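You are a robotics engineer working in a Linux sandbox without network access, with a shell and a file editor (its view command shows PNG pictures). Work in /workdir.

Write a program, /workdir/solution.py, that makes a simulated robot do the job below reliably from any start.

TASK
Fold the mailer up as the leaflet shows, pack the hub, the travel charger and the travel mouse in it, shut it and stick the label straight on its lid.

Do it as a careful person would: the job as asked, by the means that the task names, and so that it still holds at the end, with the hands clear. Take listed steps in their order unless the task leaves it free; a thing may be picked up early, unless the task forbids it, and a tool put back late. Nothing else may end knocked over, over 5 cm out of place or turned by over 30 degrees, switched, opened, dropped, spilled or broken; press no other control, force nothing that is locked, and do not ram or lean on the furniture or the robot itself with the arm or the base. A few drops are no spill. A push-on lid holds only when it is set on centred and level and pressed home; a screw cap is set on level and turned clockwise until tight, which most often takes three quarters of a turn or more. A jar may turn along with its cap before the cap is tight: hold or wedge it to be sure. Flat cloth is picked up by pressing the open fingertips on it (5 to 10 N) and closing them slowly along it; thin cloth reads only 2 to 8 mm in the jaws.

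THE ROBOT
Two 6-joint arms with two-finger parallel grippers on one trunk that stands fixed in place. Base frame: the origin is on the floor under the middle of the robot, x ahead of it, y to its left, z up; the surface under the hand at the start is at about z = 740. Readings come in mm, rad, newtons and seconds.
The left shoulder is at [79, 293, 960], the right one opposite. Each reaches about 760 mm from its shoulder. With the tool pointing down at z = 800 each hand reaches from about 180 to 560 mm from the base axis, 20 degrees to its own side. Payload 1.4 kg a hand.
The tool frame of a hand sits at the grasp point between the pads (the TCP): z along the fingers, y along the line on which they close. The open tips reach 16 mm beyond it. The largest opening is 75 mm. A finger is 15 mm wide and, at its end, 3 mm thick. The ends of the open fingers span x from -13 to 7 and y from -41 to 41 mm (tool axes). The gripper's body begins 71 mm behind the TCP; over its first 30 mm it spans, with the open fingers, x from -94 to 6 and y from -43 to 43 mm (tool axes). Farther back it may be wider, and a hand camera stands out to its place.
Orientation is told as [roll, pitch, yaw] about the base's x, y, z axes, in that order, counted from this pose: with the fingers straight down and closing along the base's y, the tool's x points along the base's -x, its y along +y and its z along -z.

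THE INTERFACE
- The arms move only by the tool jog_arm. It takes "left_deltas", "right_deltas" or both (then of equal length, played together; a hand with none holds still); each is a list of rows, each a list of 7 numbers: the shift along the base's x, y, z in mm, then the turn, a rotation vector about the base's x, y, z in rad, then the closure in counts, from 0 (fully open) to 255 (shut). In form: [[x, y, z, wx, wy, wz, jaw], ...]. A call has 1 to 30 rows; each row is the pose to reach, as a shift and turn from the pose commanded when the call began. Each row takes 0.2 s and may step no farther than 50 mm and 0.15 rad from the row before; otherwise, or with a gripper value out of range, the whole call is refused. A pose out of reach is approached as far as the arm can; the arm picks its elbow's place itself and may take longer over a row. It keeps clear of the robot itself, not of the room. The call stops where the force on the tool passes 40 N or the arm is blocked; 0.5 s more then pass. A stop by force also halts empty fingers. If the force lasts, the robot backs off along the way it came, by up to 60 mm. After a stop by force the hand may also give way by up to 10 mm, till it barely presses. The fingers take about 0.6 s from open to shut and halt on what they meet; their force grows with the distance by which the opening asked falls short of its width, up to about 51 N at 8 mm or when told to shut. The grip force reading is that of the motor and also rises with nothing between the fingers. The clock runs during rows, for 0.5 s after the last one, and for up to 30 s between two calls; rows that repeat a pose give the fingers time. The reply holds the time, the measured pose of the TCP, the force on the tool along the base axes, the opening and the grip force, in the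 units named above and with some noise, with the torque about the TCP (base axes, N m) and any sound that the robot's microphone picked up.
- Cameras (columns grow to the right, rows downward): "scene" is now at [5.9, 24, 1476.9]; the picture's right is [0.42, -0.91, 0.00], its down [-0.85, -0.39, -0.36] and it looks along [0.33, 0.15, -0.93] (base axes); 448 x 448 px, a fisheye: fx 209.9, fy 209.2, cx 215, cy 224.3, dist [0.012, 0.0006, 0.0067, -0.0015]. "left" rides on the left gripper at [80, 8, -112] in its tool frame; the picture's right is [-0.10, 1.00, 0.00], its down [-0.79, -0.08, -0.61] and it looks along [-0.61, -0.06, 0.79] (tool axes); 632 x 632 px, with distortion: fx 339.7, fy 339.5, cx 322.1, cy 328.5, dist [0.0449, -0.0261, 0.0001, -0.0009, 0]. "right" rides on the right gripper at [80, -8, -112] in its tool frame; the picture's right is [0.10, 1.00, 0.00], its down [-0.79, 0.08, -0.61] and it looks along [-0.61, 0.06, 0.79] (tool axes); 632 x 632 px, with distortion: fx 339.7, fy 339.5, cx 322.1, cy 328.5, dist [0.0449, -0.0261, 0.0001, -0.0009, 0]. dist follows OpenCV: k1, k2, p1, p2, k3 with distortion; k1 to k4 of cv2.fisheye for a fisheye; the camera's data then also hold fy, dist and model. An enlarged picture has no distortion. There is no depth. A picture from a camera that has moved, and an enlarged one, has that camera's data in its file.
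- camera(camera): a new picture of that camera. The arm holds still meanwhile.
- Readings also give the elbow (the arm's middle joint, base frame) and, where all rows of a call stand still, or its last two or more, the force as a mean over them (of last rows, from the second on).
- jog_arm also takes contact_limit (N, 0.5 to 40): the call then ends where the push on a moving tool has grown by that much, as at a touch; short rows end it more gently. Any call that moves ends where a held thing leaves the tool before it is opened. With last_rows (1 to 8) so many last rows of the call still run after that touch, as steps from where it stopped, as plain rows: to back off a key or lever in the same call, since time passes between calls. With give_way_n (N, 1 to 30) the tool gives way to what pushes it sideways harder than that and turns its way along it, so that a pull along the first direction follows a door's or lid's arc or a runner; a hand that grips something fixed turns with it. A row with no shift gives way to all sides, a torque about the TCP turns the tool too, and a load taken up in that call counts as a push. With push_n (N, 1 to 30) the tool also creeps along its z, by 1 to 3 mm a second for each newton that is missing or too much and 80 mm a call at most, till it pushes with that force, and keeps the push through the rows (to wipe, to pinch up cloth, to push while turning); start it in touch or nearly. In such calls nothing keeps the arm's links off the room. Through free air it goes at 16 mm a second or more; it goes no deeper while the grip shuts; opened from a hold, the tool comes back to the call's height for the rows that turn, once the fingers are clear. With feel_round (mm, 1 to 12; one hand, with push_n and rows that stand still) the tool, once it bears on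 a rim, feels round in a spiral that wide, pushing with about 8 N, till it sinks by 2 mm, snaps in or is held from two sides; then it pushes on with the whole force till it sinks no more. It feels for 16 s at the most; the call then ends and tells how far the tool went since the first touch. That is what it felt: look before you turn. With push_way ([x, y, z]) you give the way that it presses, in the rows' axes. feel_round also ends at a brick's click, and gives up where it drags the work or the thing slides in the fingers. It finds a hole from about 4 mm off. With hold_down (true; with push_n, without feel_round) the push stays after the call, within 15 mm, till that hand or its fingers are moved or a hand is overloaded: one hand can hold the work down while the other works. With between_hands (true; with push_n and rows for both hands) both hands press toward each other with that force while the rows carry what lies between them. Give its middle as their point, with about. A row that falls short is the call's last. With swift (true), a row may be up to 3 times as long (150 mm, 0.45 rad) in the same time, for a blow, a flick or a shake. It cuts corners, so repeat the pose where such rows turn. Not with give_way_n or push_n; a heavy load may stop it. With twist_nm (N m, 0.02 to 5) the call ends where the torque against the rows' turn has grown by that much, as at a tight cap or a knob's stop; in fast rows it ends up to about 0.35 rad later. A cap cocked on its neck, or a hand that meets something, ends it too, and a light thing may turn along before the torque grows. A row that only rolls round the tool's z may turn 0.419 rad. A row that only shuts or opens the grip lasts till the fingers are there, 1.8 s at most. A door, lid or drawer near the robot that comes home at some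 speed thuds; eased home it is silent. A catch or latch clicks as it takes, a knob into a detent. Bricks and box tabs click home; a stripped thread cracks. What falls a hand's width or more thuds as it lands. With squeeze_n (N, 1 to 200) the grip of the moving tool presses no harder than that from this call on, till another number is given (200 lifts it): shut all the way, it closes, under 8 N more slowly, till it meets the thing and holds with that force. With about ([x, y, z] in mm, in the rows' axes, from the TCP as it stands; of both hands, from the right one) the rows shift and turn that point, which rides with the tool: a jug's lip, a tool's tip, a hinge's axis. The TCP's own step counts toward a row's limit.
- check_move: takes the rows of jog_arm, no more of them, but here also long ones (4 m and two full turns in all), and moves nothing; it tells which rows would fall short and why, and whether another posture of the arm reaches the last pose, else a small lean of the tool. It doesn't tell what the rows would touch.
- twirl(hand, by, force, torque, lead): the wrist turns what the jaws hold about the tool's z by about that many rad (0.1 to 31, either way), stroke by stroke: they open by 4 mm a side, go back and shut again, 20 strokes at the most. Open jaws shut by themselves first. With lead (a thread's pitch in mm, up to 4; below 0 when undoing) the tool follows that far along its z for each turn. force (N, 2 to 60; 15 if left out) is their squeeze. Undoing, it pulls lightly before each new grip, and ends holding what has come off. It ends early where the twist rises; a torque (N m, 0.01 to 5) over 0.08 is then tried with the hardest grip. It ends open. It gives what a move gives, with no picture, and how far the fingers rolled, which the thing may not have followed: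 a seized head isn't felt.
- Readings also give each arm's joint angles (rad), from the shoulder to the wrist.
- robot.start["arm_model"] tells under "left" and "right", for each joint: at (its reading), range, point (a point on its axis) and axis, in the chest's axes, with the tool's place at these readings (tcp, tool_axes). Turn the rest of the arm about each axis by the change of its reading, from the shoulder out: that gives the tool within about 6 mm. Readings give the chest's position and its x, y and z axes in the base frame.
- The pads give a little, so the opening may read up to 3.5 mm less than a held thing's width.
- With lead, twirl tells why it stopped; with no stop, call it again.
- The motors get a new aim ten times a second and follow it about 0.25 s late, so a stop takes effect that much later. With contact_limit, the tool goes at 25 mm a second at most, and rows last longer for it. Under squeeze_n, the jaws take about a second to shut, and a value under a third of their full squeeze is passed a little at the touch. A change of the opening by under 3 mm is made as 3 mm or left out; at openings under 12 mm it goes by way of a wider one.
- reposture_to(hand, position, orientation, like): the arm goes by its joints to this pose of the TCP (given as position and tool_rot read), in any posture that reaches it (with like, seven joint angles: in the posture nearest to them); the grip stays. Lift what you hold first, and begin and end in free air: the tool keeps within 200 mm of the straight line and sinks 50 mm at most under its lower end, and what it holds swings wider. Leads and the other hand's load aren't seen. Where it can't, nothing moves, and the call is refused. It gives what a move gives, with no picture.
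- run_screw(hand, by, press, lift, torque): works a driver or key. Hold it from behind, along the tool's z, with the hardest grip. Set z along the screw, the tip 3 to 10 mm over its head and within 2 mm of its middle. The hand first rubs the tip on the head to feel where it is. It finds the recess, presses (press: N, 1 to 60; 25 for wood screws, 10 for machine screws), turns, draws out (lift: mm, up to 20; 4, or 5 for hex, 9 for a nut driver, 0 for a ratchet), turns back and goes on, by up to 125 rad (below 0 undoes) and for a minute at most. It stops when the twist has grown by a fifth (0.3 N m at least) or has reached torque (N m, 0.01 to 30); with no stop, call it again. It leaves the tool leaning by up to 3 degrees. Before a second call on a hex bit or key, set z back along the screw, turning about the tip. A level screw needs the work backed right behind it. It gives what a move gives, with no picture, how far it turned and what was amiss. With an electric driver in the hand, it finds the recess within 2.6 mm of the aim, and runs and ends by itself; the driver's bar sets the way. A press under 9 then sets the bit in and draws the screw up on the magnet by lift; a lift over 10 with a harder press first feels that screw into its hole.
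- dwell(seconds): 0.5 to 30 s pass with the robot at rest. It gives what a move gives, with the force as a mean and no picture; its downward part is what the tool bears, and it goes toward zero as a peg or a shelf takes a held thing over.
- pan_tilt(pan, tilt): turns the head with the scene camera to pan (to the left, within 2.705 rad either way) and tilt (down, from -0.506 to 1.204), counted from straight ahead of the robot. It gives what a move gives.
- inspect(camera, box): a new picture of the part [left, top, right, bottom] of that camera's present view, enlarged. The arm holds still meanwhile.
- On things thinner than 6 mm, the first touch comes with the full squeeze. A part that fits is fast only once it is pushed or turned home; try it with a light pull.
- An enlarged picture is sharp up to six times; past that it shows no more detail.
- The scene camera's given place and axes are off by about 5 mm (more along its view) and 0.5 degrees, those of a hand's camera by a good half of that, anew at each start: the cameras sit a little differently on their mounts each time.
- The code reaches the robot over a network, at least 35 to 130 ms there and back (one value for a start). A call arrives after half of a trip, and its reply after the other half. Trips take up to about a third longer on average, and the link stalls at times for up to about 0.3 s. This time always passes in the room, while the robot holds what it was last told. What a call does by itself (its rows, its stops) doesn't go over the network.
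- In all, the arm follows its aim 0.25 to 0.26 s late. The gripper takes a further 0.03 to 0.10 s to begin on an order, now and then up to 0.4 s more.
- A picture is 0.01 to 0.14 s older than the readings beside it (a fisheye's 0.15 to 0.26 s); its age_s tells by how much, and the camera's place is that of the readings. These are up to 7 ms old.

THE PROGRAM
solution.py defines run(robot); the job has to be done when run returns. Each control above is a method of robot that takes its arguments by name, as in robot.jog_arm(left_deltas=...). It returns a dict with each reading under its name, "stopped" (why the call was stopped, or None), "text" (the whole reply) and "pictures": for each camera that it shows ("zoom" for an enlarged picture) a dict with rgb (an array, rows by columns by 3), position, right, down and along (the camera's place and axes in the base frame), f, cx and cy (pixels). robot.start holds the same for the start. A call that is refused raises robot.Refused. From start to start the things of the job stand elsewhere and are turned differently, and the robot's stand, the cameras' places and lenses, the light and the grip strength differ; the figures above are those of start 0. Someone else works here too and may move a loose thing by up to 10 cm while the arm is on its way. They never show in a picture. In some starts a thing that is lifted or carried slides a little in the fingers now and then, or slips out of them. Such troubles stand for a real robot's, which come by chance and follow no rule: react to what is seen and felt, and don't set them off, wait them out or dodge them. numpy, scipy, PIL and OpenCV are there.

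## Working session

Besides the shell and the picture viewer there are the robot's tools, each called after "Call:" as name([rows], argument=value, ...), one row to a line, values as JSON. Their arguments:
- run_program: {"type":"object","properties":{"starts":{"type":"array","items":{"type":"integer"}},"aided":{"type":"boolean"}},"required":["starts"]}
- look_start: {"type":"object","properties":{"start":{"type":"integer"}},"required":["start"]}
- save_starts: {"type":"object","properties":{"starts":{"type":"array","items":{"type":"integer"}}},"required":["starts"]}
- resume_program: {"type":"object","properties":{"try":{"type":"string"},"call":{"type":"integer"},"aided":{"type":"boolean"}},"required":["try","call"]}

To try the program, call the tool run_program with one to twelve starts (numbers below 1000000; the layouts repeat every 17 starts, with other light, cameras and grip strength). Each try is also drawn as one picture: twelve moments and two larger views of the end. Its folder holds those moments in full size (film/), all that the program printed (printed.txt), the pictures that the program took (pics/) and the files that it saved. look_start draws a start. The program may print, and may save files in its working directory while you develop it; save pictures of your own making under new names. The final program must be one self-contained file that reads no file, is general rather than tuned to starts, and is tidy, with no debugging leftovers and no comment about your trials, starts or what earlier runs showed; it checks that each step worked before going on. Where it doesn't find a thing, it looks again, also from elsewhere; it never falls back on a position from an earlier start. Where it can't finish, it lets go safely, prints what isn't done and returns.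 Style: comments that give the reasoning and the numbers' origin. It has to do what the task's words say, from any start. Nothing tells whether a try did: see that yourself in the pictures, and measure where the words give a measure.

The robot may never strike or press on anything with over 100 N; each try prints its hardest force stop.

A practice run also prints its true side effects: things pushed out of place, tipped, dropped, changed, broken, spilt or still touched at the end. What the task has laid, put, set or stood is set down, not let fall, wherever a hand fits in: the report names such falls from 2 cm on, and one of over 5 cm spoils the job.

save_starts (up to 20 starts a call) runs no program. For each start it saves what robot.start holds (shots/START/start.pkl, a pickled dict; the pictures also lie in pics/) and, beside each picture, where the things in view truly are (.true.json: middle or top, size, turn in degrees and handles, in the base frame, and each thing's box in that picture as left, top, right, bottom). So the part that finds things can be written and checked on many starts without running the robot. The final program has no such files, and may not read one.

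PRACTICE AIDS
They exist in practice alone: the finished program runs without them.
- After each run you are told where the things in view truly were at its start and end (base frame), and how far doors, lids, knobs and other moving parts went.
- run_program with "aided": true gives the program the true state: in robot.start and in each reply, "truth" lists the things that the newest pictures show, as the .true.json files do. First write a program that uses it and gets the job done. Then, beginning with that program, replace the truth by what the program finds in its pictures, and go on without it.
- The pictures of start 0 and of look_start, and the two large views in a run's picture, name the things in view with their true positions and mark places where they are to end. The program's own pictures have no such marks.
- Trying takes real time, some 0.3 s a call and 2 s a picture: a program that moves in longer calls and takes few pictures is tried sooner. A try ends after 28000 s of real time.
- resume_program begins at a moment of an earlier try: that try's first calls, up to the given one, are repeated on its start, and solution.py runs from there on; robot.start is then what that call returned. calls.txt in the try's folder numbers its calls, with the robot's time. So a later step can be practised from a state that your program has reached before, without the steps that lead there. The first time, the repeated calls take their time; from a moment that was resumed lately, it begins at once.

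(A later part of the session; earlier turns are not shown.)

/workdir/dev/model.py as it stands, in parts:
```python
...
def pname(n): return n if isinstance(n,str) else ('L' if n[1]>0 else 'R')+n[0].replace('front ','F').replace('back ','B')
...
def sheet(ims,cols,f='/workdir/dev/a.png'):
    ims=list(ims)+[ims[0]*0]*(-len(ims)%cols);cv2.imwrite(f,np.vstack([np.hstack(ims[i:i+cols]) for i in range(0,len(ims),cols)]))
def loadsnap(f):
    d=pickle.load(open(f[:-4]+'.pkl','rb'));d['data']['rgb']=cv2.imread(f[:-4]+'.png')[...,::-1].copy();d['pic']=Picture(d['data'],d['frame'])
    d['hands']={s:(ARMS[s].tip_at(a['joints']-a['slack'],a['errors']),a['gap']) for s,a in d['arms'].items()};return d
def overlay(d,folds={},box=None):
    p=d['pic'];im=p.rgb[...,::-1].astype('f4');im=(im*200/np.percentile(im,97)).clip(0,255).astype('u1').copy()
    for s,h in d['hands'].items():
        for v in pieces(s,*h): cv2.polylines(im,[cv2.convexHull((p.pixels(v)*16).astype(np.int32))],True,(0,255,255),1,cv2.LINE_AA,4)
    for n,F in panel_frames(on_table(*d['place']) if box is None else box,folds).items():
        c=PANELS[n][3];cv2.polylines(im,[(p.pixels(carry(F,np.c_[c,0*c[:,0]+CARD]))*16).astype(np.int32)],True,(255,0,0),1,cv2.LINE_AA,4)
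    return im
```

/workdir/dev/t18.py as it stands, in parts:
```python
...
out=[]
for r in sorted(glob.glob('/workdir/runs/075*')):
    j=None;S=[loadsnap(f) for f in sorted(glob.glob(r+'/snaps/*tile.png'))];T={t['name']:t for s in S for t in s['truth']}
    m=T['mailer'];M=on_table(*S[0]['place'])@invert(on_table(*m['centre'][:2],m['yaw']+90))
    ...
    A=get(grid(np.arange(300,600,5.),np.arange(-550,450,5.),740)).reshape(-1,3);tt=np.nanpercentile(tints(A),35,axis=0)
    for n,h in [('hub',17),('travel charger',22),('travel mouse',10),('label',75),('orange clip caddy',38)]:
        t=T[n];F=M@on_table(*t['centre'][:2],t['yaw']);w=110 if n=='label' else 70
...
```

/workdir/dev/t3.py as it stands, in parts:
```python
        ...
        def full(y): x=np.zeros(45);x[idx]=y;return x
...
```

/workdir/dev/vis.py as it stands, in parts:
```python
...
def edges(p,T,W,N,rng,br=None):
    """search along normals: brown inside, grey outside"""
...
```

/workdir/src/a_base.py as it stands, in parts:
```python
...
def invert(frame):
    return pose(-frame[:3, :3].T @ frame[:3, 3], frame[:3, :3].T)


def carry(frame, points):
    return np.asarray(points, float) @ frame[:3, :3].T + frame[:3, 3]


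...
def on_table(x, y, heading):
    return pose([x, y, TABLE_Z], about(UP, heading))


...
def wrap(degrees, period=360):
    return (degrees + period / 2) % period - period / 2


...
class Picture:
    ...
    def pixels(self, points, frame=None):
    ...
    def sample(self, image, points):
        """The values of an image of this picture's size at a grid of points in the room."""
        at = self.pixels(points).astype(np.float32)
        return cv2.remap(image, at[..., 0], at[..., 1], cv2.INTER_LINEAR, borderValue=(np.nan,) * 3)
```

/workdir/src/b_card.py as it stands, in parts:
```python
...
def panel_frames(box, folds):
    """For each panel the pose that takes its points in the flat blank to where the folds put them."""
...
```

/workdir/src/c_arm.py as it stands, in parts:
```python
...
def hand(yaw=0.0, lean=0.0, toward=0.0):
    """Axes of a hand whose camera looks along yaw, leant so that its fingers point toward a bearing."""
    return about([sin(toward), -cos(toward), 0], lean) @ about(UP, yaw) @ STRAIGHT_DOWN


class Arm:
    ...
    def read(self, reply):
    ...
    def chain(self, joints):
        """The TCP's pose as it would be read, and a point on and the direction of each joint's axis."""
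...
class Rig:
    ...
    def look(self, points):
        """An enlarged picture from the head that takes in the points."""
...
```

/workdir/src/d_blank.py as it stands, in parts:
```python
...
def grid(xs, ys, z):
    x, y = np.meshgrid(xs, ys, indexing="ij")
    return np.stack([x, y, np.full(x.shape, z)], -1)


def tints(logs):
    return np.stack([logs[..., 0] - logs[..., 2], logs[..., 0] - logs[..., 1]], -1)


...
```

View /workdir/dev/a.png

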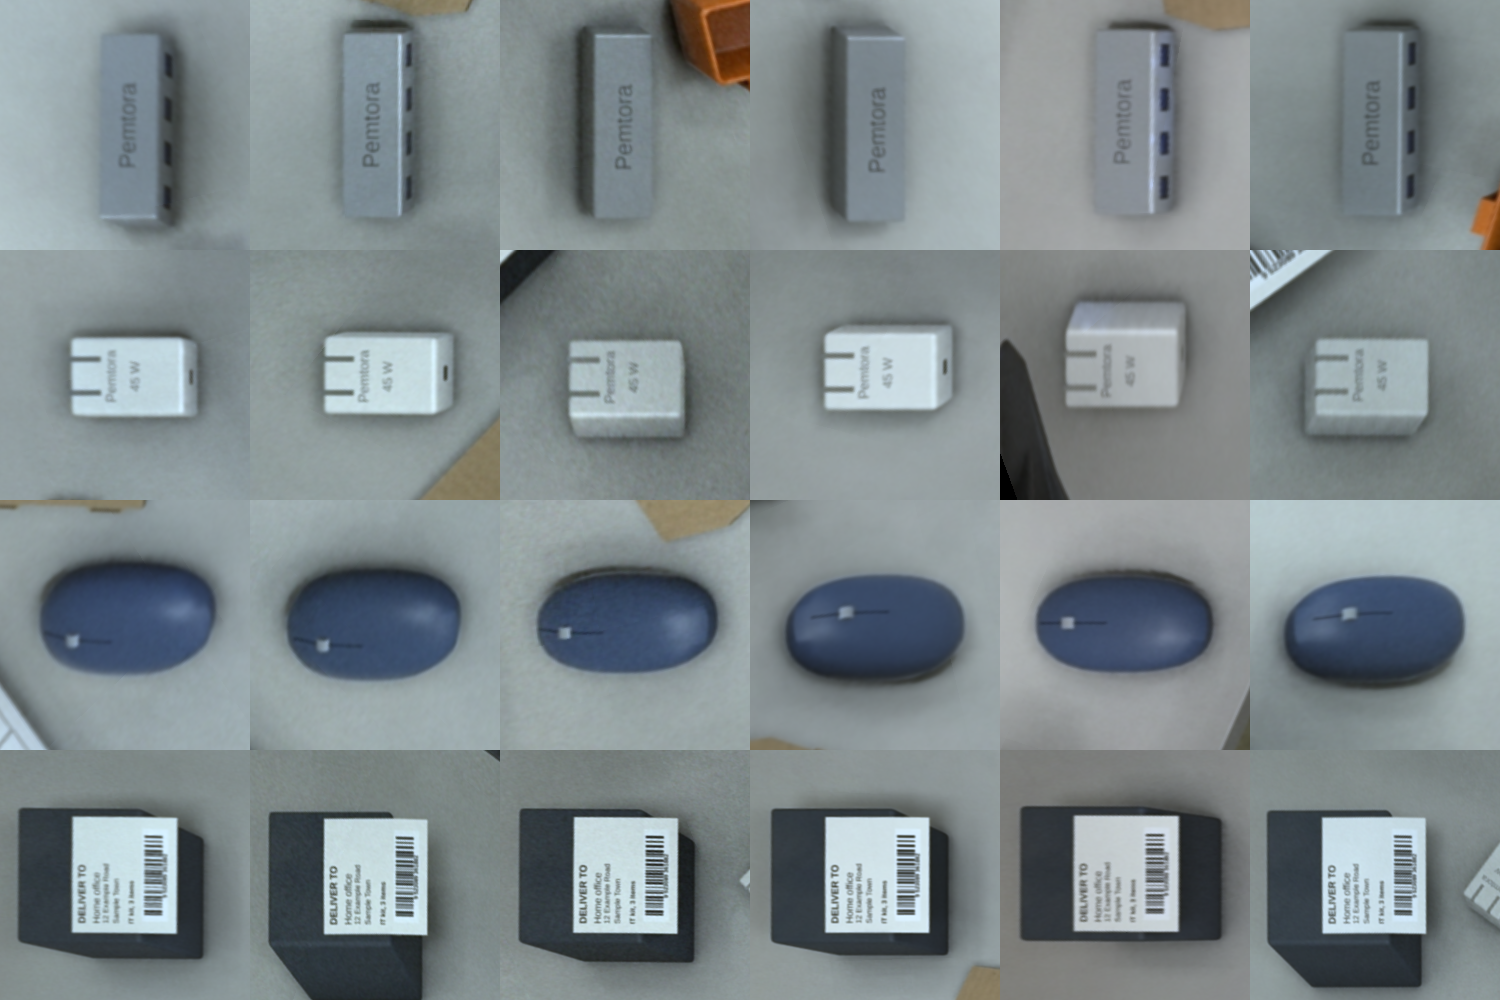

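```bash
cd /workdir && cat > src/d_sight.py <<'E'


# ---------------------------------------------------------------- the things on the table

# Length, width, heights of the rim that faces the camera and of the far one, and how square the
# outline is (2 would be an ellipse); then light and the two tints over those of the table.
LOOKS = {
    "hub": (105, 34, 0, 17, 50, (-0.03, -0.08, -0.03)),
    "travel charger": (64, 44, 0, 22, 50, (0.35, -0.04, -0.02)),
    "travel mouse": (95, 55, 7, 12, 2.5, (-0.60, -0.50, -0.19)),
    "label": (91, 102, 75, 75, 50, (0.44, -0.04, -0.02))}
GOODS = ("hub", "travel charger", "travel mouse")


def colours(picture, blur=0.8):
    logs = picture.logs(blur)
    return np.dstack([logs[..., 1], tints(logs)])


def disc(radius):
    return cv2.getStructuringElement(cv2.MORPH_ELLIPSE, (2 * int(radius / CELL) + 1,) * 2)


def cells(points):
    """The indices of the table's map for points."""
    at = ((np.asarray(points)[..., :2] - [MAP_X[0], MAP_Y[0]]) / CELL).round().astype(int)
    return tuple(np.moveaxis(at.clip(0, [len(MAP_X) - 1, len(MAP_Y) - 1]), -1, 0))


def patch(corners):
    """The cells of the map within a polygon."""
    return cv2.fillPoly(np.zeros((len(MAP_X), len(MAP_Y)), np.uint8), [np.int32(np.c_[cells(corners)[::-1]])], 1)


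def placed(places, points):
    """Points (x, y) of a thing, for each of many places (x, y, heading) of it."""
    places = np.asarray(places, float)[..., None, :]
    x, y, c, s = *np.transpose(points)[:2], cos(places[..., 2]), sin(places[..., 2])
    return np.stack([places[..., 0] + c * x - s * y, places[..., 1] + s * x + c * y], -1)


def likeness(picture, image, look, places, probe):
    """From 0 to 1 for each place: has it the thing's colour, with a step within probe mm of all four sides?"""
    length, width, low, high, power, colour = look

    def at(points, z):
        flat = placed(places, points)
        return np.nan_to_num(picture.sample(image, np.dstack([flat, TABLE_Z + z + 0 * flat[..., 0]])), nan=9)
    t = np.linspace(-0.8, 0.8, 8)
    bulge = (1 - abs(t) ** power) ** (1 / power)
    rim = np.r_[np.c_[bulge, t], np.c_[-bulge, t], np.c_[t, bulge], np.c_[t, -bulge]] * [length / 2, width / 2]
    out = np.repeat([(1, 0), (-1, 0), (0, 1), (0, -1)], 8, 0)
    facing = np.sum((picture.frame[:2, 3] - placed(places, rim)) * placed(places * [0, 0, 1], out), -1) > 0
    sides = 0
    for z, share in ((np.where(facing, low, high), 0.7), (high, 0.3)):
        step = np.linalg.norm(at(rim + probe * out, z) - at(rim - probe * out, z), axis=-1)
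        sides += share * (step / (step + 0.1) * (step < 5)).reshape(-1, 4, 8).mean(-1)
    inside = at(np.r_[0.35 * rim[::4], 0.75 * rim[1::3]], high)
    off = np.sum(((inside - colour) / [0.45, 0.16, 0.08]) ** 2, -1)
    return sides.prod(1) ** 0.25 * np.exp(-off ** 2).mean(1)


def find_thing(picture, ground, look, spots):
    """The best likeness of a thing at or near the spots (x, y) in a picture, and its place."""
    image = (colours(picture) - ground).astype(np.float32)
    seen = picture.sample(cv2.blur(image, (9, 9)), np.c_[spots, np.full(len(spots), TABLE_Z + look[3])][:, None])
    spots = spots[np.all(abs(seen[:, 0] - look[5]) < [0.4, 0.14, 0.07], -1)]
    best = (0.0, None)
    if not len(spots):
        return best
    places = np.array([np.c_[spots, np.full(len(spots), heading)] for heading in range(-90, 90, 9)])
    scores = np.concatenate([likeness(picture, image, look, row, 4.0) for row in places])
    around = np.mgrid[-2:3, -2:3, -2:3].reshape(3, -1).T
    for place in places.reshape(-1, 3)[np.argsort(-scores)[:4]]:
        for step, probe in ((2.5, 2.5), (1.0, 1.5), (0.4, 1.2)):
            scores = likeness(picture, image, look, place + step * around, probe)
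            place = place + step * around[scores.argmax()]
        if scores.max() > best[0]:
            best = (scores.max(), place)
    return best


def map_table(pictures, blank):
    """The colour of the table, the cells in which it is bare all the way to the blank, and the cells with edges."""
    points = grid(MAP_X, MAP_Y, TABLE_Z)
    layers = np.full(points.shape[:2] + (4,), np.nan, np.float32)
    for picture in pictures:
        image = colours(picture, 1.5)
        rough = cv2.morphologyEx(image[..., 0], cv2.MORPH_GRADIENT, np.ones((5, 5)))
        seen = picture.sample(np.dstack([image, rough]), points)
        layers = np.where(np.isnan(seen[..., :1]), layers, seen)
    ring = cv2.dilate(blank, disc(40)) > cv2.dilate(blank, disc(12))
    ground = np.nanmedian(layers[ring, :3], 0)
    plain = (layers[..., 3] < 0.09) & np.all(abs(layers[..., :3] - ground) < [0.6, 0.14, 0.07], -1)
    _, parts = cv2.connectedComponents(cv2.morphologyEx(plain.astype(np.uint8), cv2.MORPH_OPEN, disc(8)), connectivity=4)
    bare = np.isin(parts, parts[ring]) & (parts > 0)
    return ground, bare.astype(np.uint8), (layers[..., 3] > 0.09).astype(np.uint8)


def find_edge(picture):
    """The x of the table's front edge from a hand's camera over it: the floor beyond is darker."""
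    xs, y = np.arange(165, picture.frame[0, 3] + 10), picture.frame[1, 3]
    blue = picture.sample(picture.logs(), grid(xs, np.arange(y - 200, y + 200, 2.0), TABLE_Z))[..., 2]
    rise = np.nan_to_num(blue[2:] - blue[:-2]).clip(-0.4, 0.4).mean(1)
    return xs[rise.argmax() + 1] if rise.max() > 0.06 else None


# ---------------------------------------------------------------- the mailer as it is folded

def arm_balls(arm):
    """Balls (middle, radius) that cover an arm with its hand."""
    joints, tip = arm.chain(arm.joints)[1], arm.tip
    balls = [(middle, 50) for i in (1, 2, 3) for middle in np.linspace(joints[i], joints[i + 1], 6)]
    return balls + [(carry(tip, ball[:3]), ball[3]) for ball in [
        (-44, 0, -190, 45), (-44, 0, -140, 45), (-44, 0, -90, 55), (87, 0, -139, 25), (40, 0, -135, 15)]]


def brownness(picture, ground, arms):
    """1 where a picture shows card, -1 where it doesn't, and 0 where an arm or a dark finger may hide some."""
    image = colours(picture, 0.6) - ground
    share = image[..., 1:] @ CARD_TINT / (CARD_TINT @ CARD_TINT)
    brown = np.where(share > 2.2, -1, np.clip(4 * share - 2, -1, 1))        # beyond 2.2 it is orange
    hidden = cv2.dilate(((image[..., 0] < -0.75) & (share < 0.4)).astype(np.uint8), np.ones((5, 5)))
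    for middle, radius in (ball for arm in arms for ball in arm_balls(arm)):
        depth = carry(invert(picture.frame), middle)[2]
        cv2.circle(hidden, picture.pixels(middle).astype(int).tolist(), int(picture.data["f"] * radius / depth), 1, -1)
    return np.where(hidden, 0, brown).astype(np.float32)


def silhouette(picture, place, folds):
    frames = panel_frames(on_table(*place), folds)
    shape = np.zeros(picture.rgb.shape[:2], np.uint8)
    for name, (_, _, _, corners) in PANELS.items():
        slab = np.c_[np.r_[corners, corners], np.repeat([0, CARD], len(corners))]
        hull = cv2.convexHull(np.int32(16 * picture.pixels(carry(frames[name], slab))))
        cv2.fillConvexPoly(shape, hull, 1, shift=4)
    return shape


def fit_mailer(picture, brown, place, folds, loose):
    """The place, and the angles of the loose panels, with which the mailer's silhouette covers the brown.

    Also returns the share of it that does."""
    def state(x):
        return place + x[:3] * [1, 1, 0.4], {**folds, **{name: folds.get(name, 0) + by for name, by in zip(loose, x[3:])}}

    def score(x):
        # A panel whose angle doesn't show keeps the one expected.
        return brown[silhouette(picture, *state(x)) > 0].sum() - 2 * abs(x[3:]).sum()
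    x = np.zeros(3 + len(loose))
    ways = np.r_[np.eye(len(x)), -np.diff(np.eye(len(x))[3:], axis=0)]      # next panels may turn against each other
    best = score(x)
    for step in (16, 8, 4, 2, 1, 0.5):
        before = None
        while before != best:
            before = best
            for way in np.r_[ways, -ways] * step:
                while (tried := score(x + way)) > best:
                    x, best = x + way, tried
    covered = brown[silhouette(picture, *state(x)) > 0]
    return *state(x), np.sum(covered > 0) / max(np.sum(covered != 0), 0.3 * len(covered), 1)
E
cat > dev/t19.py <<'E'
from model import *
import time
out=[]
for r in sorted(glob.glob('/workdir/runs/'+sys.argv[1]+'*')):
    S=[loadsnap(f) for f in sorted(glob.glob(r+'/snaps/*tile.png'))][:8];T={t['name']:t for s in S for t in s['truth']}
    m=T['mailer'];M=on_table(*S[0]['place'])@invert(on_table(*m['centre'][:2],m['yaw']+90));P=[s['pic'] for s in S];t0=time.time()
    blank=patch(placed(S[0]['place'],OUTLINE));ground,bare,rough=map_table(P,blank)
    cand=(cv2.dilate(bare|blank,disc(48))&cv2.morphologyEx(rough,cv2.MORPH_CLOSE,disc(32)))>0
    spots=grid(MAP_X,MAP_Y,0)[cand][:,:2];o=''
    for n in LOOKS:
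        res=sorted([find_thing(p,ground,LOOKS[n],spots if n!='label' else grid(MAP_X,MAP_Y,0)[(cv2.dilate(bare,disc(100))>0)&(cv2.erode(bare,disc(40))==0)][::2,:2]) for p in P],key=lambda x:-x[0]);t=T[n];tp=carry(M,t['centre'])[:2];ty=t['yaw']+(n!='hub')*90
        sc,pl=res[0];f=max([s for s,p in res if p is not None and np.linalg.norm(p[:2]-tp)>15]+[0])
        o+=f' | {n[-5:]} {sc:.2f}/{f:.2f} {np.r_[pl[:2]-tp,wrap(pl[2]-ty,180)]}'
    E=[loadsnap(f)['pic'] for f in sorted(glob.glob(r+'/snaps/*edge.png'))]
    print(r[-2:],o,[round(carry(invert(M),[find_edge(p) or 0,p.frame[1,3],0])[0],1) for p in E],'%.1fs'%(time.time()-t0))
    out.append(cv2.resize((np.dstack([bare,cand,blank])*200).astype('u1')[::-1,::-1],None,fx=1.5,fy=1.5))
sheet(out,3)
E
cd dev && python3 -W ignore t19.py 075
```

```text
34  | hub 0.51/0.43 [-2.2 -2.6  0. ] | arger 0.72/0.54 [-0.4  0.7  0.6] | mouse 0.64/0.03 [-3.9 -1.7  4.2] | label 0.79/0.50 [-0.  -0.2  0.2] [np.float64(200.9), np.float64(200.1)] 4.6s
36  | hub 0.60/0.39 [ 0.3 -0.   0.5] | arger 0.68/0.57 [-1.5  3.6 -0.5] | mouse 0.63/0.00 [0.4 0.6 4.3] | label 0.77/0.49 [-1.   0.8  0.2] [np.float64(203.5), np.float64(199.3)] 5.4s
37  | hub 0.54/0.49 [-0.5 -2.   1.5] | arger 0.70/0.55 [-1.4  2.7  1.6] | mouse 0.61/0.21 [-2.9 -0.1  3.4] | label 0.82/0.55 [-0.9  0.2  0. ] [np.float64(202.6), np.float64(199.8)] 5.0s
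39  | hub 0.52/0.38 [ 1.7 -0.4 -1. ] | arger 0.66/0.58 [-2.4  3.4 -0.1] | mouse 0.62/0.00 [-0.2 -1.1  3.6] | label 0.83/0.48 [-2.3 -0.3 -0.3] [np.float64(202.7), np.float64(198.8)] 5.8s
40  | hub 0.52/0.40 [-0.5 -2.2 -0.1] | arger 0.63/0.51 [-4.7  0.9  1. ] | mouse 0.68/0.00 [0.1 0.  0.4] | label 0.77/0.47 [-1.6 -0.9  0.4] [np.float64(253.2), np.float64(248.4)] 5.7s
42  | hub 0.50/0.41 [ 1.3 -2.2 -0.6] | arger 0.62/0.52 [-0.9  3.2  0.1] | mouse 0.58/0.00 [-0.  -1.8  4.6] | label 0.79/0.45 [ 0.7 -0.   0.6] [np.float64(202.8), np.float64(200.7)] 5.9s
```

View /workdir/dev/a.png

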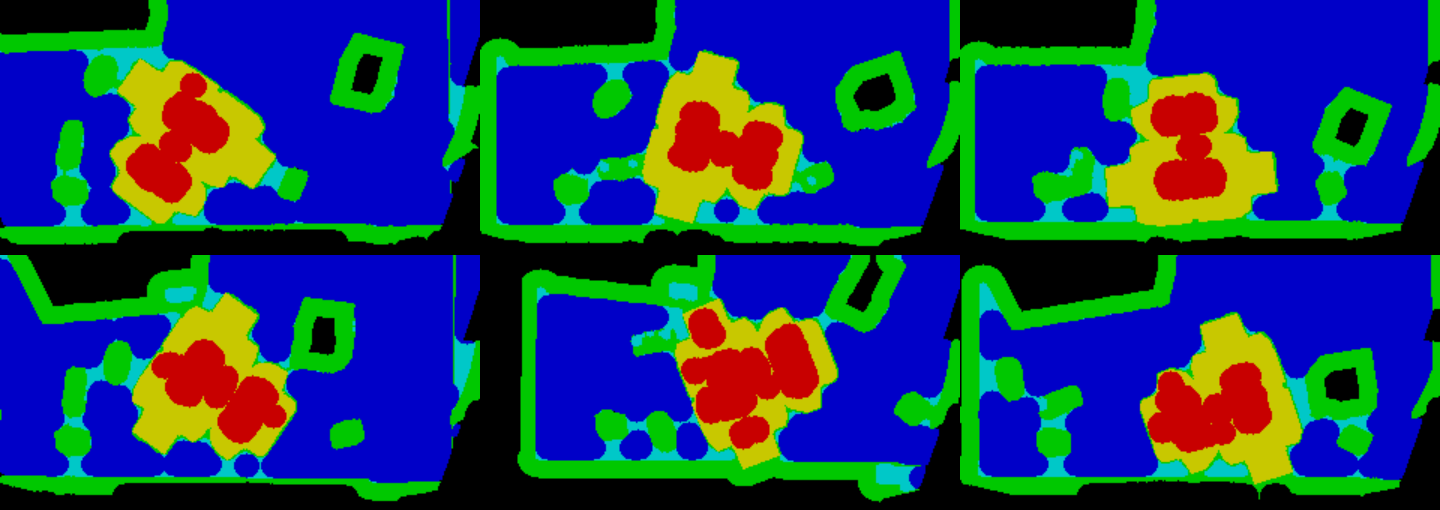

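```bash
cd /workdir && cat > dev/t20.py <<'E'
from model import *
D=[];out=[]
for r in sorted(glob.glob('/workdir/runs/075*')):
    S=[loadsnap(f) for f in sorted(glob.glob(r+'/snaps/*tile.png'))][:8];T={t['name']:t for s in S for t in s['truth']}
    m=T['mailer'];M=on_table(*S[0]['place'])@invert(on_table(*m['centre'][:2],m['yaw']+90));P=[s['pic'] for s in S]
    ground=map_table(P,patch(placed(S[0]['place'],OUTLINE)))[0];D.append((P,T,M,ground))
    for f in sorted(glob.glob(r+'/snaps/*edge.png')):
        p=loadsnap(f)['pic'];y=p.frame[1,3];e=250 if r.endswith('40') else 200
        im=np.nan_to_num(p.sample(p.rgb.astype('f4'),carry(M,grid(np.arange(e+25,e-25,-.5),np.arange(y+190,y-190,-.5),740))));im=(im*200/np.percentile(im,90)).clip(0,255).astype('u1')[...,::-1].copy();im[50,::8]=(0,0,255);out.append(im)
sheet(out[:8],2)
ar=np.mgrid[-5:5.1:.5,-5:5.1:.5,-6:6.1:1].reshape(3,-1).T
for n,opts in [('hub',[(105,34,0,17,50),(104,33,1,16,50),(105,35,0,17,50),(104,34,3,16,50),(105,34,17,17,50)]),('travel charger',[(64,44,0,22,50),(62,42,2,20,50),(63,43,3,19,50),(64,44,2,18,50),(62,42,1,21,50)]),('travel mouse',[(95,55,7,12,2.5),(95,55,10,10,2.5),(96,57,9,11,2.5),(96,57,9,9,2.6),(96,58,6,9,2.6)])]:
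    for o in opts:
        E=[]
        for P,T,M,g in D:
            t=T[n];tp=np.r_[carry(M,t['centre'])[:2],t['yaw']+(n!='hub')*90];p=min(P,key=lambda p:abs(p.pixels(np.r_[tp[:2],750])-224).max())
            s=likeness(p,(colours(p)-g).astype('f4'),(*o,LOOKS[n][5]),tp+ar,1.2);E.append([*ar[s.argmax()],s.max()*100])
        print(n,o,np.sqrt(np.mean(np.square(E),0)))
E
cd dev && python3 -W ignore t20.py
```

```text
Traceback (most recent call last):
  File "/workdir/dev/t20.py", line 10, in <module>
    sheet(out[:8],2)
    ~~~~~^^^^^^^^^^^
  File "/workdir/dev/model.py", line 77, in sheet
    ims=list(ims)+[ims[0]*0]*(-len(ims)%cols);cv2.imwrite(f,np.vstack([np.hstack(ims[i:i+cols]) for i in range(0,len(ims),cols)]))
                                                            ~~~~~~~~~^^^^^^^^^^^^^^^^^^^^^^^^^^^^^^^^^^^^^^^^^^^^^^^^^^^^^^^^^^^^
ValueError: all the input array dimensions except for the concatenation axis must match exactly, but along dimension 1, the array at index 0 has size 1521 and the array at index 1 has size 1520
```

View /workdir/dev/a.png

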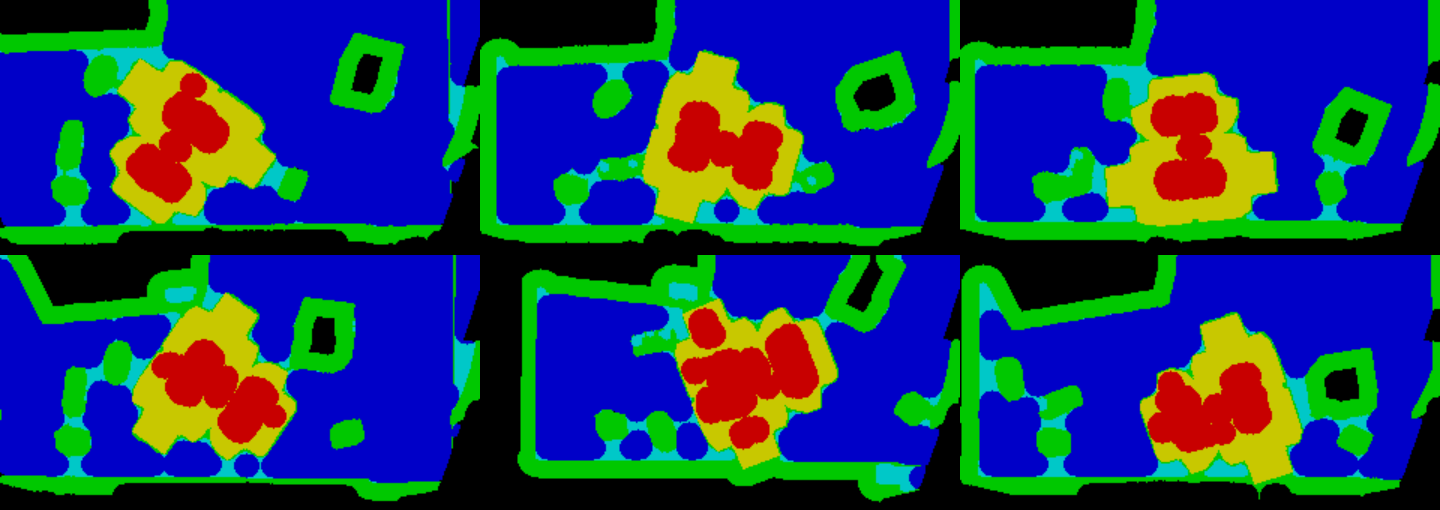

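```bash
cd /workdir/dev && sed -i 's/np.arange(y+190,y-190,-.5)/y+np.arange(190,-190,-.5)/' t20.py && python3 -W ignore t20.py
```

```text
hub (105, 34, 0, 17, 50) [ 1.2  1.8  0.4 51.7]
hub (104, 33, 1, 16, 50) [ 2.2  0.6  1.  50.5]
hub (105, 35, 0, 17, 50) [ 1.2  2.   0.4 51.8]
hub (104, 34, 3, 16, 50) [ 1.4  1.   1.5 50.7]
hub (105, 34, 17, 17, 50) [ 1.1  1.6  0.4 56. ]
travel charger (64, 44, 0, 22, 50) [ 2.3  2.7  0.9 66.9]
travel charger (62, 42, 2, 20, 50) [ 1.7  1.5  1.2 70.5]
travel charger (63, 43, 3, 19, 50) [ 1.5  1.4  1.2 71.1]
travel charger (64, 44, 2, 18, 50) [ 1.2  1.   1.4 72.7]
travel charger (62, 42, 1, 21, 50) [ 1.5  1.7  0.8 71.6]
travel mouse (95, 55, 7, 12, 2.5) [ 2.   0.7  2.2 62.4]
travel mouse (95, 55, 10, 10, 2.5) [ 2.2  0.5  0.6 60.8]
travel mouse (96, 57, 9, 11, 2.5) [ 2.2  1.7  3.2 61.7]
travel mouse (96, 57, 9, 9, 2.6) [ 2.   1.1  4.5 60.7]
travel mouse (96, 58, 6, 9, 2.6) [ 1.7  1.3  4.4 62. ]
```

View /workdir/dev/a.png

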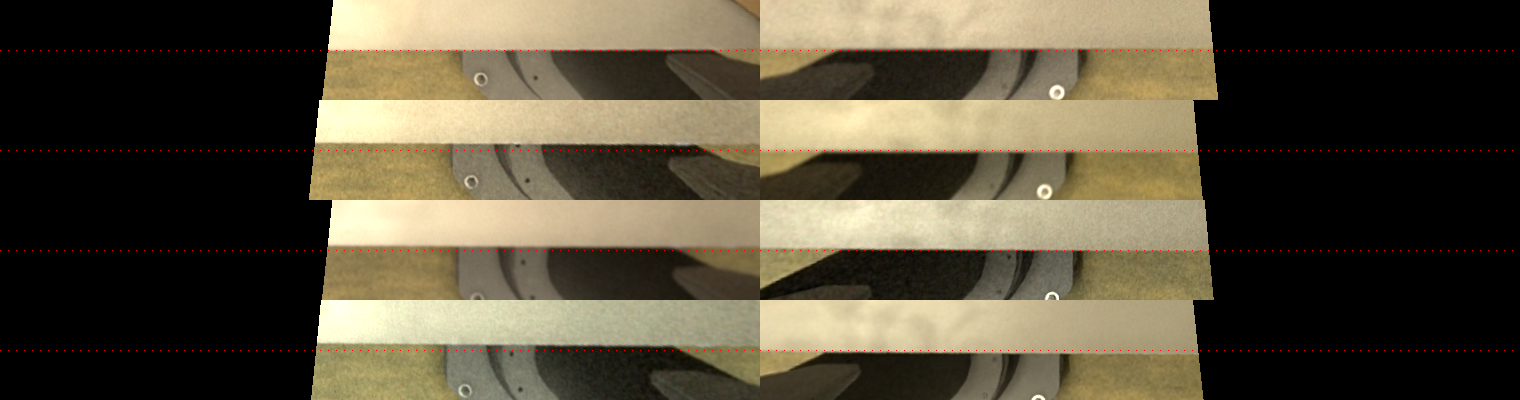

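```bash
cd /workdir && python3 - <<'E'
s=open('src/d_sight.py').read()
s=s.replace('(105, 34, 0, 17,','(105, 34, 2, 17,').replace('(64, 44, 0, 22,','(64, 44, 2, 19,').replace('(95, 55, 7, 12,','(95, 55, 10, 10,')
s=s.replace('''    sides = 0
    for z, share in ((np.where(facing, low, high), 0.7), (high, 0.3)):
        step = np.linalg.norm(at(rim + probe * out, z) - at(rim - probe * out, z), axis=-1)
        sides += share * (step / (step + 0.1) * (step < 5)).reshape(-1, 4, 8).mean(-1)
    inside = at(np.r_[0.35 * rim[::4], 0.75 * rim[1::3]], high)
    off = np.sum(((inside - colour) / [0.45, 0.16, 0.08]) ** 2, -1)
    return sides.prod(1) ** 0.25 * np.exp(-off ** 2).mean(1)
''','''    outmost, sides = np.where(facing, low, high), 0
    for z, share in ((outmost, 0.6), (high, 0.4)):
        # Along a true side the steps are alike, so they are averaged with their signs.
        step = np.linalg.norm((at(rim + probe * out, z) - at(rim - probe * out, z)).clip(-0.4, 0.4)
                              .reshape(-1, 8, 4, 3).mean(2), axis=-1)
        sides += share * step / (step + 0.1)
    inside = at(np.r_[0.35 * rim[::4], 0.75 * rim[1::3]], high)
    off = np.sum(((inside - colour) / [0.35, 0.16, 0.08]) ** 2, -1)
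    near, far = at(rim + 8 * out, outmost), at(rim + 14 * out, outmost)
    plain = (np.linalg.norm(near - far, axis=-1) < 0.15) & (abs(far[..., 0] + 0.35) < 0.75)
    return sides.prod(1) ** 0.125 * np.exp(-off ** 2).mean(1) * plain.mean(1)
''')
open('src/d_sight.py','w').write(s)
E
cd dev && sed -i "s/f=max(\[s for s,p in res if p is not None and np.linalg.norm(p\[:2\]-tp)>15\]+\[0\])/f,fp=max([(s,p[:2].astype(int).tolist()) for s,p in res if p is not None and np.linalg.norm(p[:2]-tp)>15]+[(0,0)])/; s/{f:.2f} /{f:.2f}{fp if f>.25 else \"\"} /; s/\[round(carry.*for p in E\],//" t19.py && python3 -W ignore t19.py 075
cat > t21.py <<'E'
from model import *
import time
KEY={'front wall':'front','back wall':'back','lid':'lid','tuck flap':'tuck'}
for s,n in((1,'left '),(-1,'right ')):
    for a,b in[('front ear',)*2,('back ear',)*2,('outer wall','outer'),('wall top','rim'),('inner wall','inner'),('lid wing','wing')]: KEY[n+a]=(b,s)
def tfolds(tr): return {KEY[t['name'][7:]]:t['now'] for t in tr if 'now' in t}
if __name__=='__main__':
  for f in sorted(glob.glob('/workdir/runs/0[3-7]*/snaps/*_sv.png')):
    d=loadsnap(f);print(f[14:17],f[-11:-7],' '.join(f'{pname(k)}={v:.0f}' for k,v in tfolds(d['truth']).items() if abs(v)>1 and k[0] not in('rim','inner','front ear','back ear')))
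E
python3 t21.py
```

```text
34  | hub 0.45/0.30[326, -159] [-2.3 -2.8  0.1] | arger 0.75/0.44[703, 235] [0.2 1.2 2.4] | mouse 0.39/0.02 [-4.5 -2.1  7.2] | label 0.50/0.30[648, 296] [-0.1 -0.7  0.2] 4.5s
36  | hub 0.50/0.26[232, 0] [ 0.7 -0.4  1.8] | arger 0.73/0.53[554, -505] [-0.4  1.2 -2.2] | mouse 0.37/0.00 [-1.1  0.7  7.9] | label 0.54/0.45[724, 150] [-0.4 -0.1 -1.4] 5.2s
37  | hub 0.45/0.28[308, -386] [-0.5 -2.6  2.5] | arger 0.71/0.43[652, 140] [-0.2  0.8  2.4] | mouse 0.46/0.17 [-2.5 -0.6  2. ] | label 0.48/0.48[385, -415] [-13.7  -9.  -85.4] 4.9s
39  | hub 0.47/0.26[235, -27] [ 1.7 -0.  -0.1] | arger 0.73/0.49[736, 105] [-1.7  1.7 -2.6] | mouse 0.38/0.00 [ 1.7 -1.8  3.3] | label 0.53/0.44[724, 202] [-0.6 -1.2  0.5] 5.9s
40  | hub 0.49/0.26[255, -29] [-0.7 -2.2 -0.1] | arger 0.61/0.44[686, -455] [-2.8 -1.6  1.1] | mouse 0.61/0.00 [-0.  -0.1  1.6] | label 0.37/0.37[745, 40] [106.9 423.6  22.4] 6.6s
42  | hub 0.41/0.27[214, -71] [ 0.7 -1.5  0.6] | arger 0.62/0.50[447, -466] [0.4 0.2 1.2] | mouse 0.35/0.00 [-1.8 -3.2  4.2] | label 0.42/0.40[757, 104] [ 1.   0.2 -1.5] 7.3s
031 0053 
031 0058 
032 0060 
032 0068 front=1
032 0083 
033 0069 
033 0074 
045 0127 front=77
045 0136 front=78 back=73
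051 0114 Louter=2 tuck=1 lid=8
052 0119 
052 0126 Rwing=-2 back=86 lid=7
052 0137 Rwing=-2 back=86
059 0192 Louter=90 front=88 back=87 Rwing=-1
059 0207 Louter=90 front=91 back=88 lid=6 Rwing=-1
060 0208 Rwing=-1 Louter=90 front=90
061 0240 Rwing=-1 Louter=90 Router=90
062 0253 Rwing=-1 Louter=90 Router=90 lid=5
062 0265 Lwing=32 Rwing=34 Louter=90 lid=7 front=90 Router=90
062 0277 Rwing=30 front=90 Louter=90 Router=90 Lwing=32 lid=8
063 0262 Rwing=-1 Lwing=88 Louter=90 Router=90
063 0291 Router=90 Lwing=88 Louter=90 Rwing=86
063 0309 lid=-9 Lwing=88 tuck=92 back=90 Rwing=85 front=90 Router=90
064 0327 Rwing=86 Router=90 tuck=65 front=91 lid=37 Lwing=88
065 0322 Router=90 Louter=90 Rwing=89 Lwing=89
066 0324 Router=90 Louter=90 Rwing=89 Lwing=89
067 0324 Router=90 Louter=90 Rwing=89 Lwing=89 lid=91 front=89 tuck=88
068 0324 Router=90 Louter=90 Rwing=89 Lwing=89 lid=91 front=89 tuck=88
069 0324 Router=90 Louter=90 Rwing=89 Lwing=89 lid=91 front=89 tuck=88
070 0045 
071 0324 Router=90 Louter=90 Rwing=89 Lwing=89 lid=91 front=89 tuck=88
072 0324 Router=90 Louter=90 Rwing=89 Lwing=89 lid=91 front=89 tuck=88
073 0324 Router=90 Louter=90 Rwing=89 Lwing=89 lid=91 front=89 tuck=88
074 0375 Louter=90 Router=90 Lwing=89 Rwing=89 lid=91
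```

```bash
cd /workdir && python3 - <<'E'
s=open('src/d_sight.py').read()
a=s.index('        # Along a true side');b=s.index('def find_thing')
s=s[:a]+'''        step = (at(rim + probe * out, z) - at(rim - probe * out, z)).clip(-1, 1)
        step /= np.linalg.norm(step, axis=-1, keepdims=True) + contrast
        # Along a true side the steps are alike, so they are averaged with their signs.
        sides += share * np.linalg.norm(step.reshape(-1, 8, 4, 3).mean(2), axis=-1)
    inside = at(np.r_[0.35 * rim[::4], 0.75 * rim[1::3]], high)
    off = np.sum(((inside - colour) / [0.35, 0.16, 0.08]) ** 2, -1)
    near, far = at(rim + 10 * out, outmost), at(rim + 16 * out, outmost)
    # Behind the label lies the black top of its feeder; round the goods the ground is plain.
    setting = far[:, :8, 0] < -0.5 if low > 50 else np.linalg.norm(near - far, axis=-1) < 0.2
    return sides.prod(1) ** 0.125 * np.exp(-off ** 2).mean(1) * setting.mean(1)


'''+s[b:]
s=s.replace("power, colour = look\n","power, colour = look\n    contrast = 0.1 + abs(colour[0]) / 2\n")
open('src/d_sight.py','w').write(s)
s=open('dev/t19.py').read()
s=s.replace("cand=(cv2.dilate(bare|blank,disc(48))&","ring=disc(76)-np.pad(disc(60),4);cand=((cv2.filter2D(np.float32(bare|blank),-1,ring/ring.sum())>.48)&")
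open('dev/t19.py','w').write(s)
E
cd dev; python3 -W ignore t19.py 075
cat > t22.py <<'E'
from t21 import *
def side(s): return {('outer',s):90,('rim',s):80,('inner',s):100,('front ear',s):90,('back ear',s):90}
W={'front':85,'back':82,'lid':6};TR={'front':90,'back':90,'lid':5,**side(1),**side(-1)};WG={**TR,('wing',1):87,('wing',-1):87,'tuck':64,'lid':-10};SHUT={**WG,'lid':90,'tuck':90}
out=[];rng=np.random.default_rng(0)
for r,n,f,loose in [(33,74,{},[]),(51,114,W,['front','back','lid']),(52,119,W,['front','back','lid']),(59,207,{**W,**side(1)},['back','lid']),(61,240,TR,['lid']),(63,291,WG,['lid','tuck',('wing',1),('wing',-1)]),(64,327,SHUT,['lid','tuck']),(67,324,SHUT,['lid'])]:
    d=loadsnap(f'/workdir/runs/0{r}_start1/snaps/{n:04d}_sv.png');p=d['pic'];m=[t for t in d['truth'] if t['name']=='mailer'][0];tp=np.r_[m['centre'][:2],m['yaw']+90]+[4,-5.4,-.4]
    for s in SIDES: ARMS[s].joints=d['arms'][s]['joints'];ARMS[s].errors=d['arms'][s]['errors']
    g=np.nanmedian(p.sample(colours(p),grid(np.arange(600,640,4.),np.arange(-60,100,4.),740)).reshape(-1,3),0) if r>33 else np.nanmedian(p.sample(colours(p),grid(np.arange(450,480,4.),np.arange(180,240,4.),740)).reshape(-1,3),0)
    b=brownness(p,g,ARMS.values());t0=time.time();E=[]
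    for k in range(3):
        pl,fo,sh=fit_mailer(p,b,tp+rng.normal(size=3)*[15,15,5],f,loose);E.append(pl-tp)
    print(r,*E,{pname(k):round(fo[k]) for k in loose},'%.2f %.1fs'%(sh,(time.time()-t0)/3))
    d['hands']={};im=overlay(d,fo,on_table(*pl));im[b==0]//=2;out.append(im[40:420,30:420])
sheet(out,4)
E
python3 t22.py
```

```text
34  | hub 0.44/0.22 [-2.4 -2.8 -0.4] | arger 0.58/0.22 [-0.   0.6  0.6] | mouse 0.24/0.01 [-3.9 -2.1  4.5] | label 0.58/0.15 [ 0.4 -0.2  0.4] 4.5s
36  | hub 0.46/0.29[342, 252] [ 0.3 -1.6  0. ] | arger 0.54/0.23 [0.  1.5 0.2] | mouse 0.24/0.11 [ 0.8 -0.3  2.1] | label 0.58/0.19 [-0.9  0.8 -0.1] 5.5s
37  | hub 0.43/0.26[309, -387] [-0.9 -2.4  0.9] | arger 0.51/0.24 [-0.2  0.8  1.8] | mouse 0.28/0.09 [-2.8 -0.5  3.6] | label 0.64/0.17 [-0.5  0.1  0. ] 4.8s
39  | hub 0.42/0.30[519, -126] [ 1.5 -0.  -0.4] | arger 0.52/0.25[526, -235] [-1.7  1.7  0.1] | mouse 0.25/0.00 [-0.7 -1.1  5.2] | label 0.66/0.29[751, 119] [-2.  -0.3  0. ] 5.9s
40  | hub 0.44/0.24 [-0.7 -1.9 -0.4] | arger 0.42/0.39[685, 29] [-2.7 -1.   1.1] | mouse 0.36/0.00 [0.8 0.3 0.2] | label 0.56/0.25 [-1.6 -0.8  0. ] 5.1s
42  | hub 0.38/0.22 [ 0.7 -1.5  0. ] | arger 0.42/0.24 [0.4 0.3 0.4] | mouse 0.22/0.00 [ 0.2 -1.3  4.2] | label 0.59/0.28[757, 103] [ 0.6 -0.   0.6] 5.4s
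33 [-3.1 -1.5 -1. ] [-3.4 -1.5 -1.2] [-2.4 -1.3 -0.7] {} 0.98 0.1s
51 [ 3.5 -2.8  0.4] [ 3.1 -2.8  0.2] [ 4.5 -3.2  0.4] {'front': 85, 'back': 85, 'lid': 82} 0.99 0.1s
52 [ 1.7 -0.9 -0.2] [ 1.5 -1.  -0.2] [ 1.6 -0.6 -0.3] {'front': 86, 'back': 81, 'lid': 74} 0.98 0.2s
59 [ 2.2 -0.9  0.3] [ 1.9 -0.6  0.4] [ 2.1 -0.8  0.4] {'back': 107, 'lid': 8} 0.99 0.1s
61 [ 1.7 -0.4  0.1] [ 1.9 -0.9  0.2] [ 1.7 -0.3  0.7] {'lid': 30} 0.97 0.1s
63 [ 1.8 -0.1  0. ] [ 2.  -0.3 -0.2] [ 1.9 -0.1 -0.3] {'lid': -8, 'tuck': 64, 'Lwing': 91, 'Rwing': 90} 0.82 0.2s
64 [-1.8 -3.1 -1.1] [-1.6 -2.8 -0.1] [-2.  -1.5 -0.9] {'lid': 39, 'tuck': 86} 0.97 0.1s
67 [-1.4 -0.6  0.3] [-1.2 -0.2  0.4] [-1.6 -0.2  0.4] {'lid': 90} 0.97 0.1s
```

View /workdir/dev/a.png

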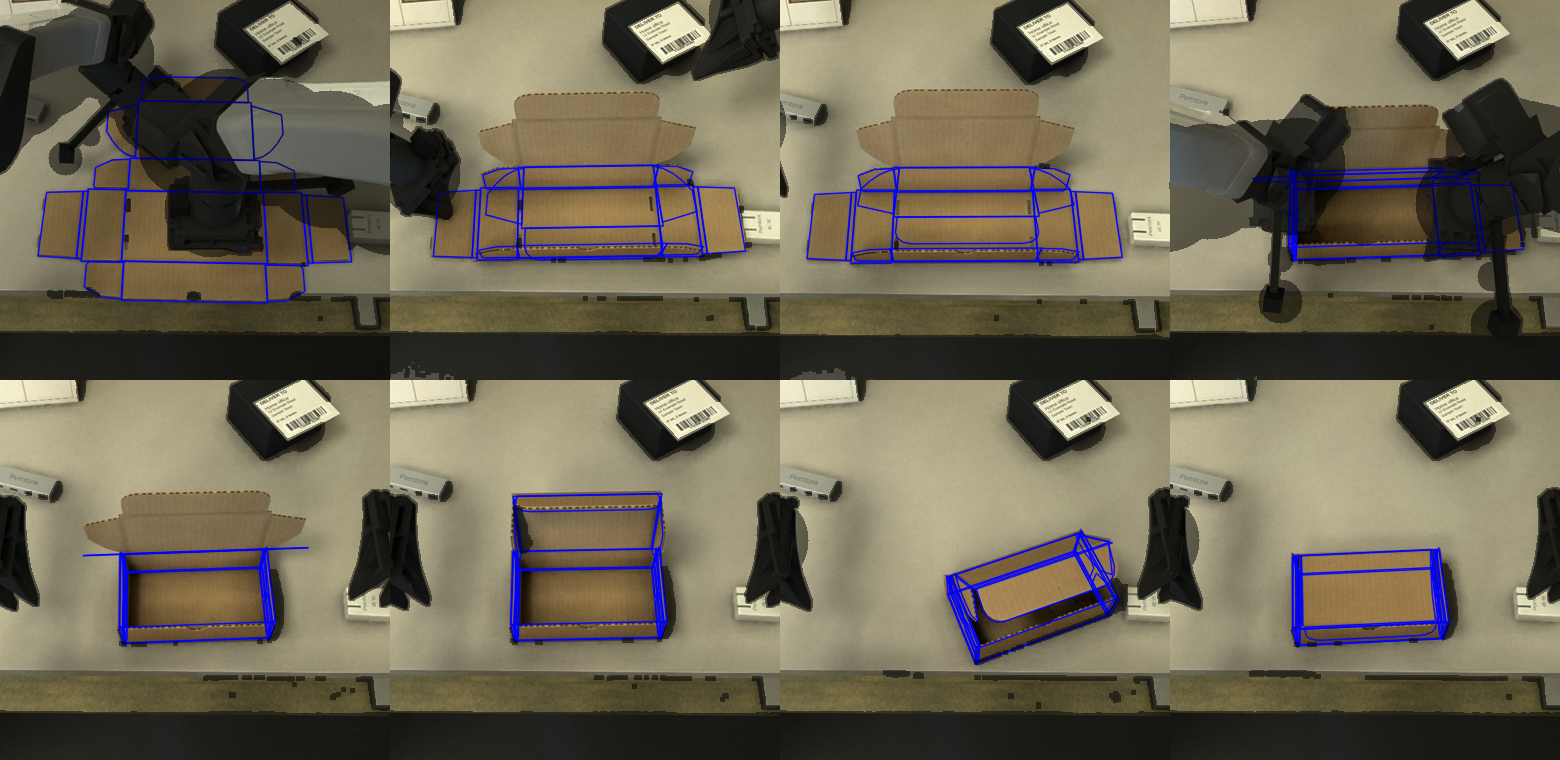

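```bash
cd /workdir/dev && cat > t23.py <<'E'
from t21 import *
out=[]
for r,n in [(51,114),(61,240),(63,291),(67,324)]:
    d=loadsnap(f'/workdir/runs/0{r}_start1/snaps/{n:04d}_sv.png');p=d['pic']
    g=np.nanmedian(p.sample(colours(p),grid(np.arange(600,640,4.),np.arange(-60,100,4.),740)).reshape(-1,3),0);c=(colours(p)-g)[90:340,30:420]
    out.append([cv2.applyColorMap((c[...,k+1]/CARD_TINT[k]*170+43).clip(0,255).astype('u1'),cv2.COLORMAP_JET) for k in(0,1)])
    print(np.median(c[85:100,180:220].reshape(-1,3),0)*100,np.median(c[160:180,180:220].reshape(-1,3),0)*100)
sheet([o[k] for k in(0,1) for o in out],4)
E
python3 t23.py
```

```text
[-33.1  23.5  11. ] [-23.9  42.8  16.7]
[-41.9  21.1  10.3] [-37.6  44.5  17.2]
[-40.5  21.    9.7] [-37.7  44.5  17.1]
[-1.6  1.1  0.5] [-33.7  49.1  19.1]
```

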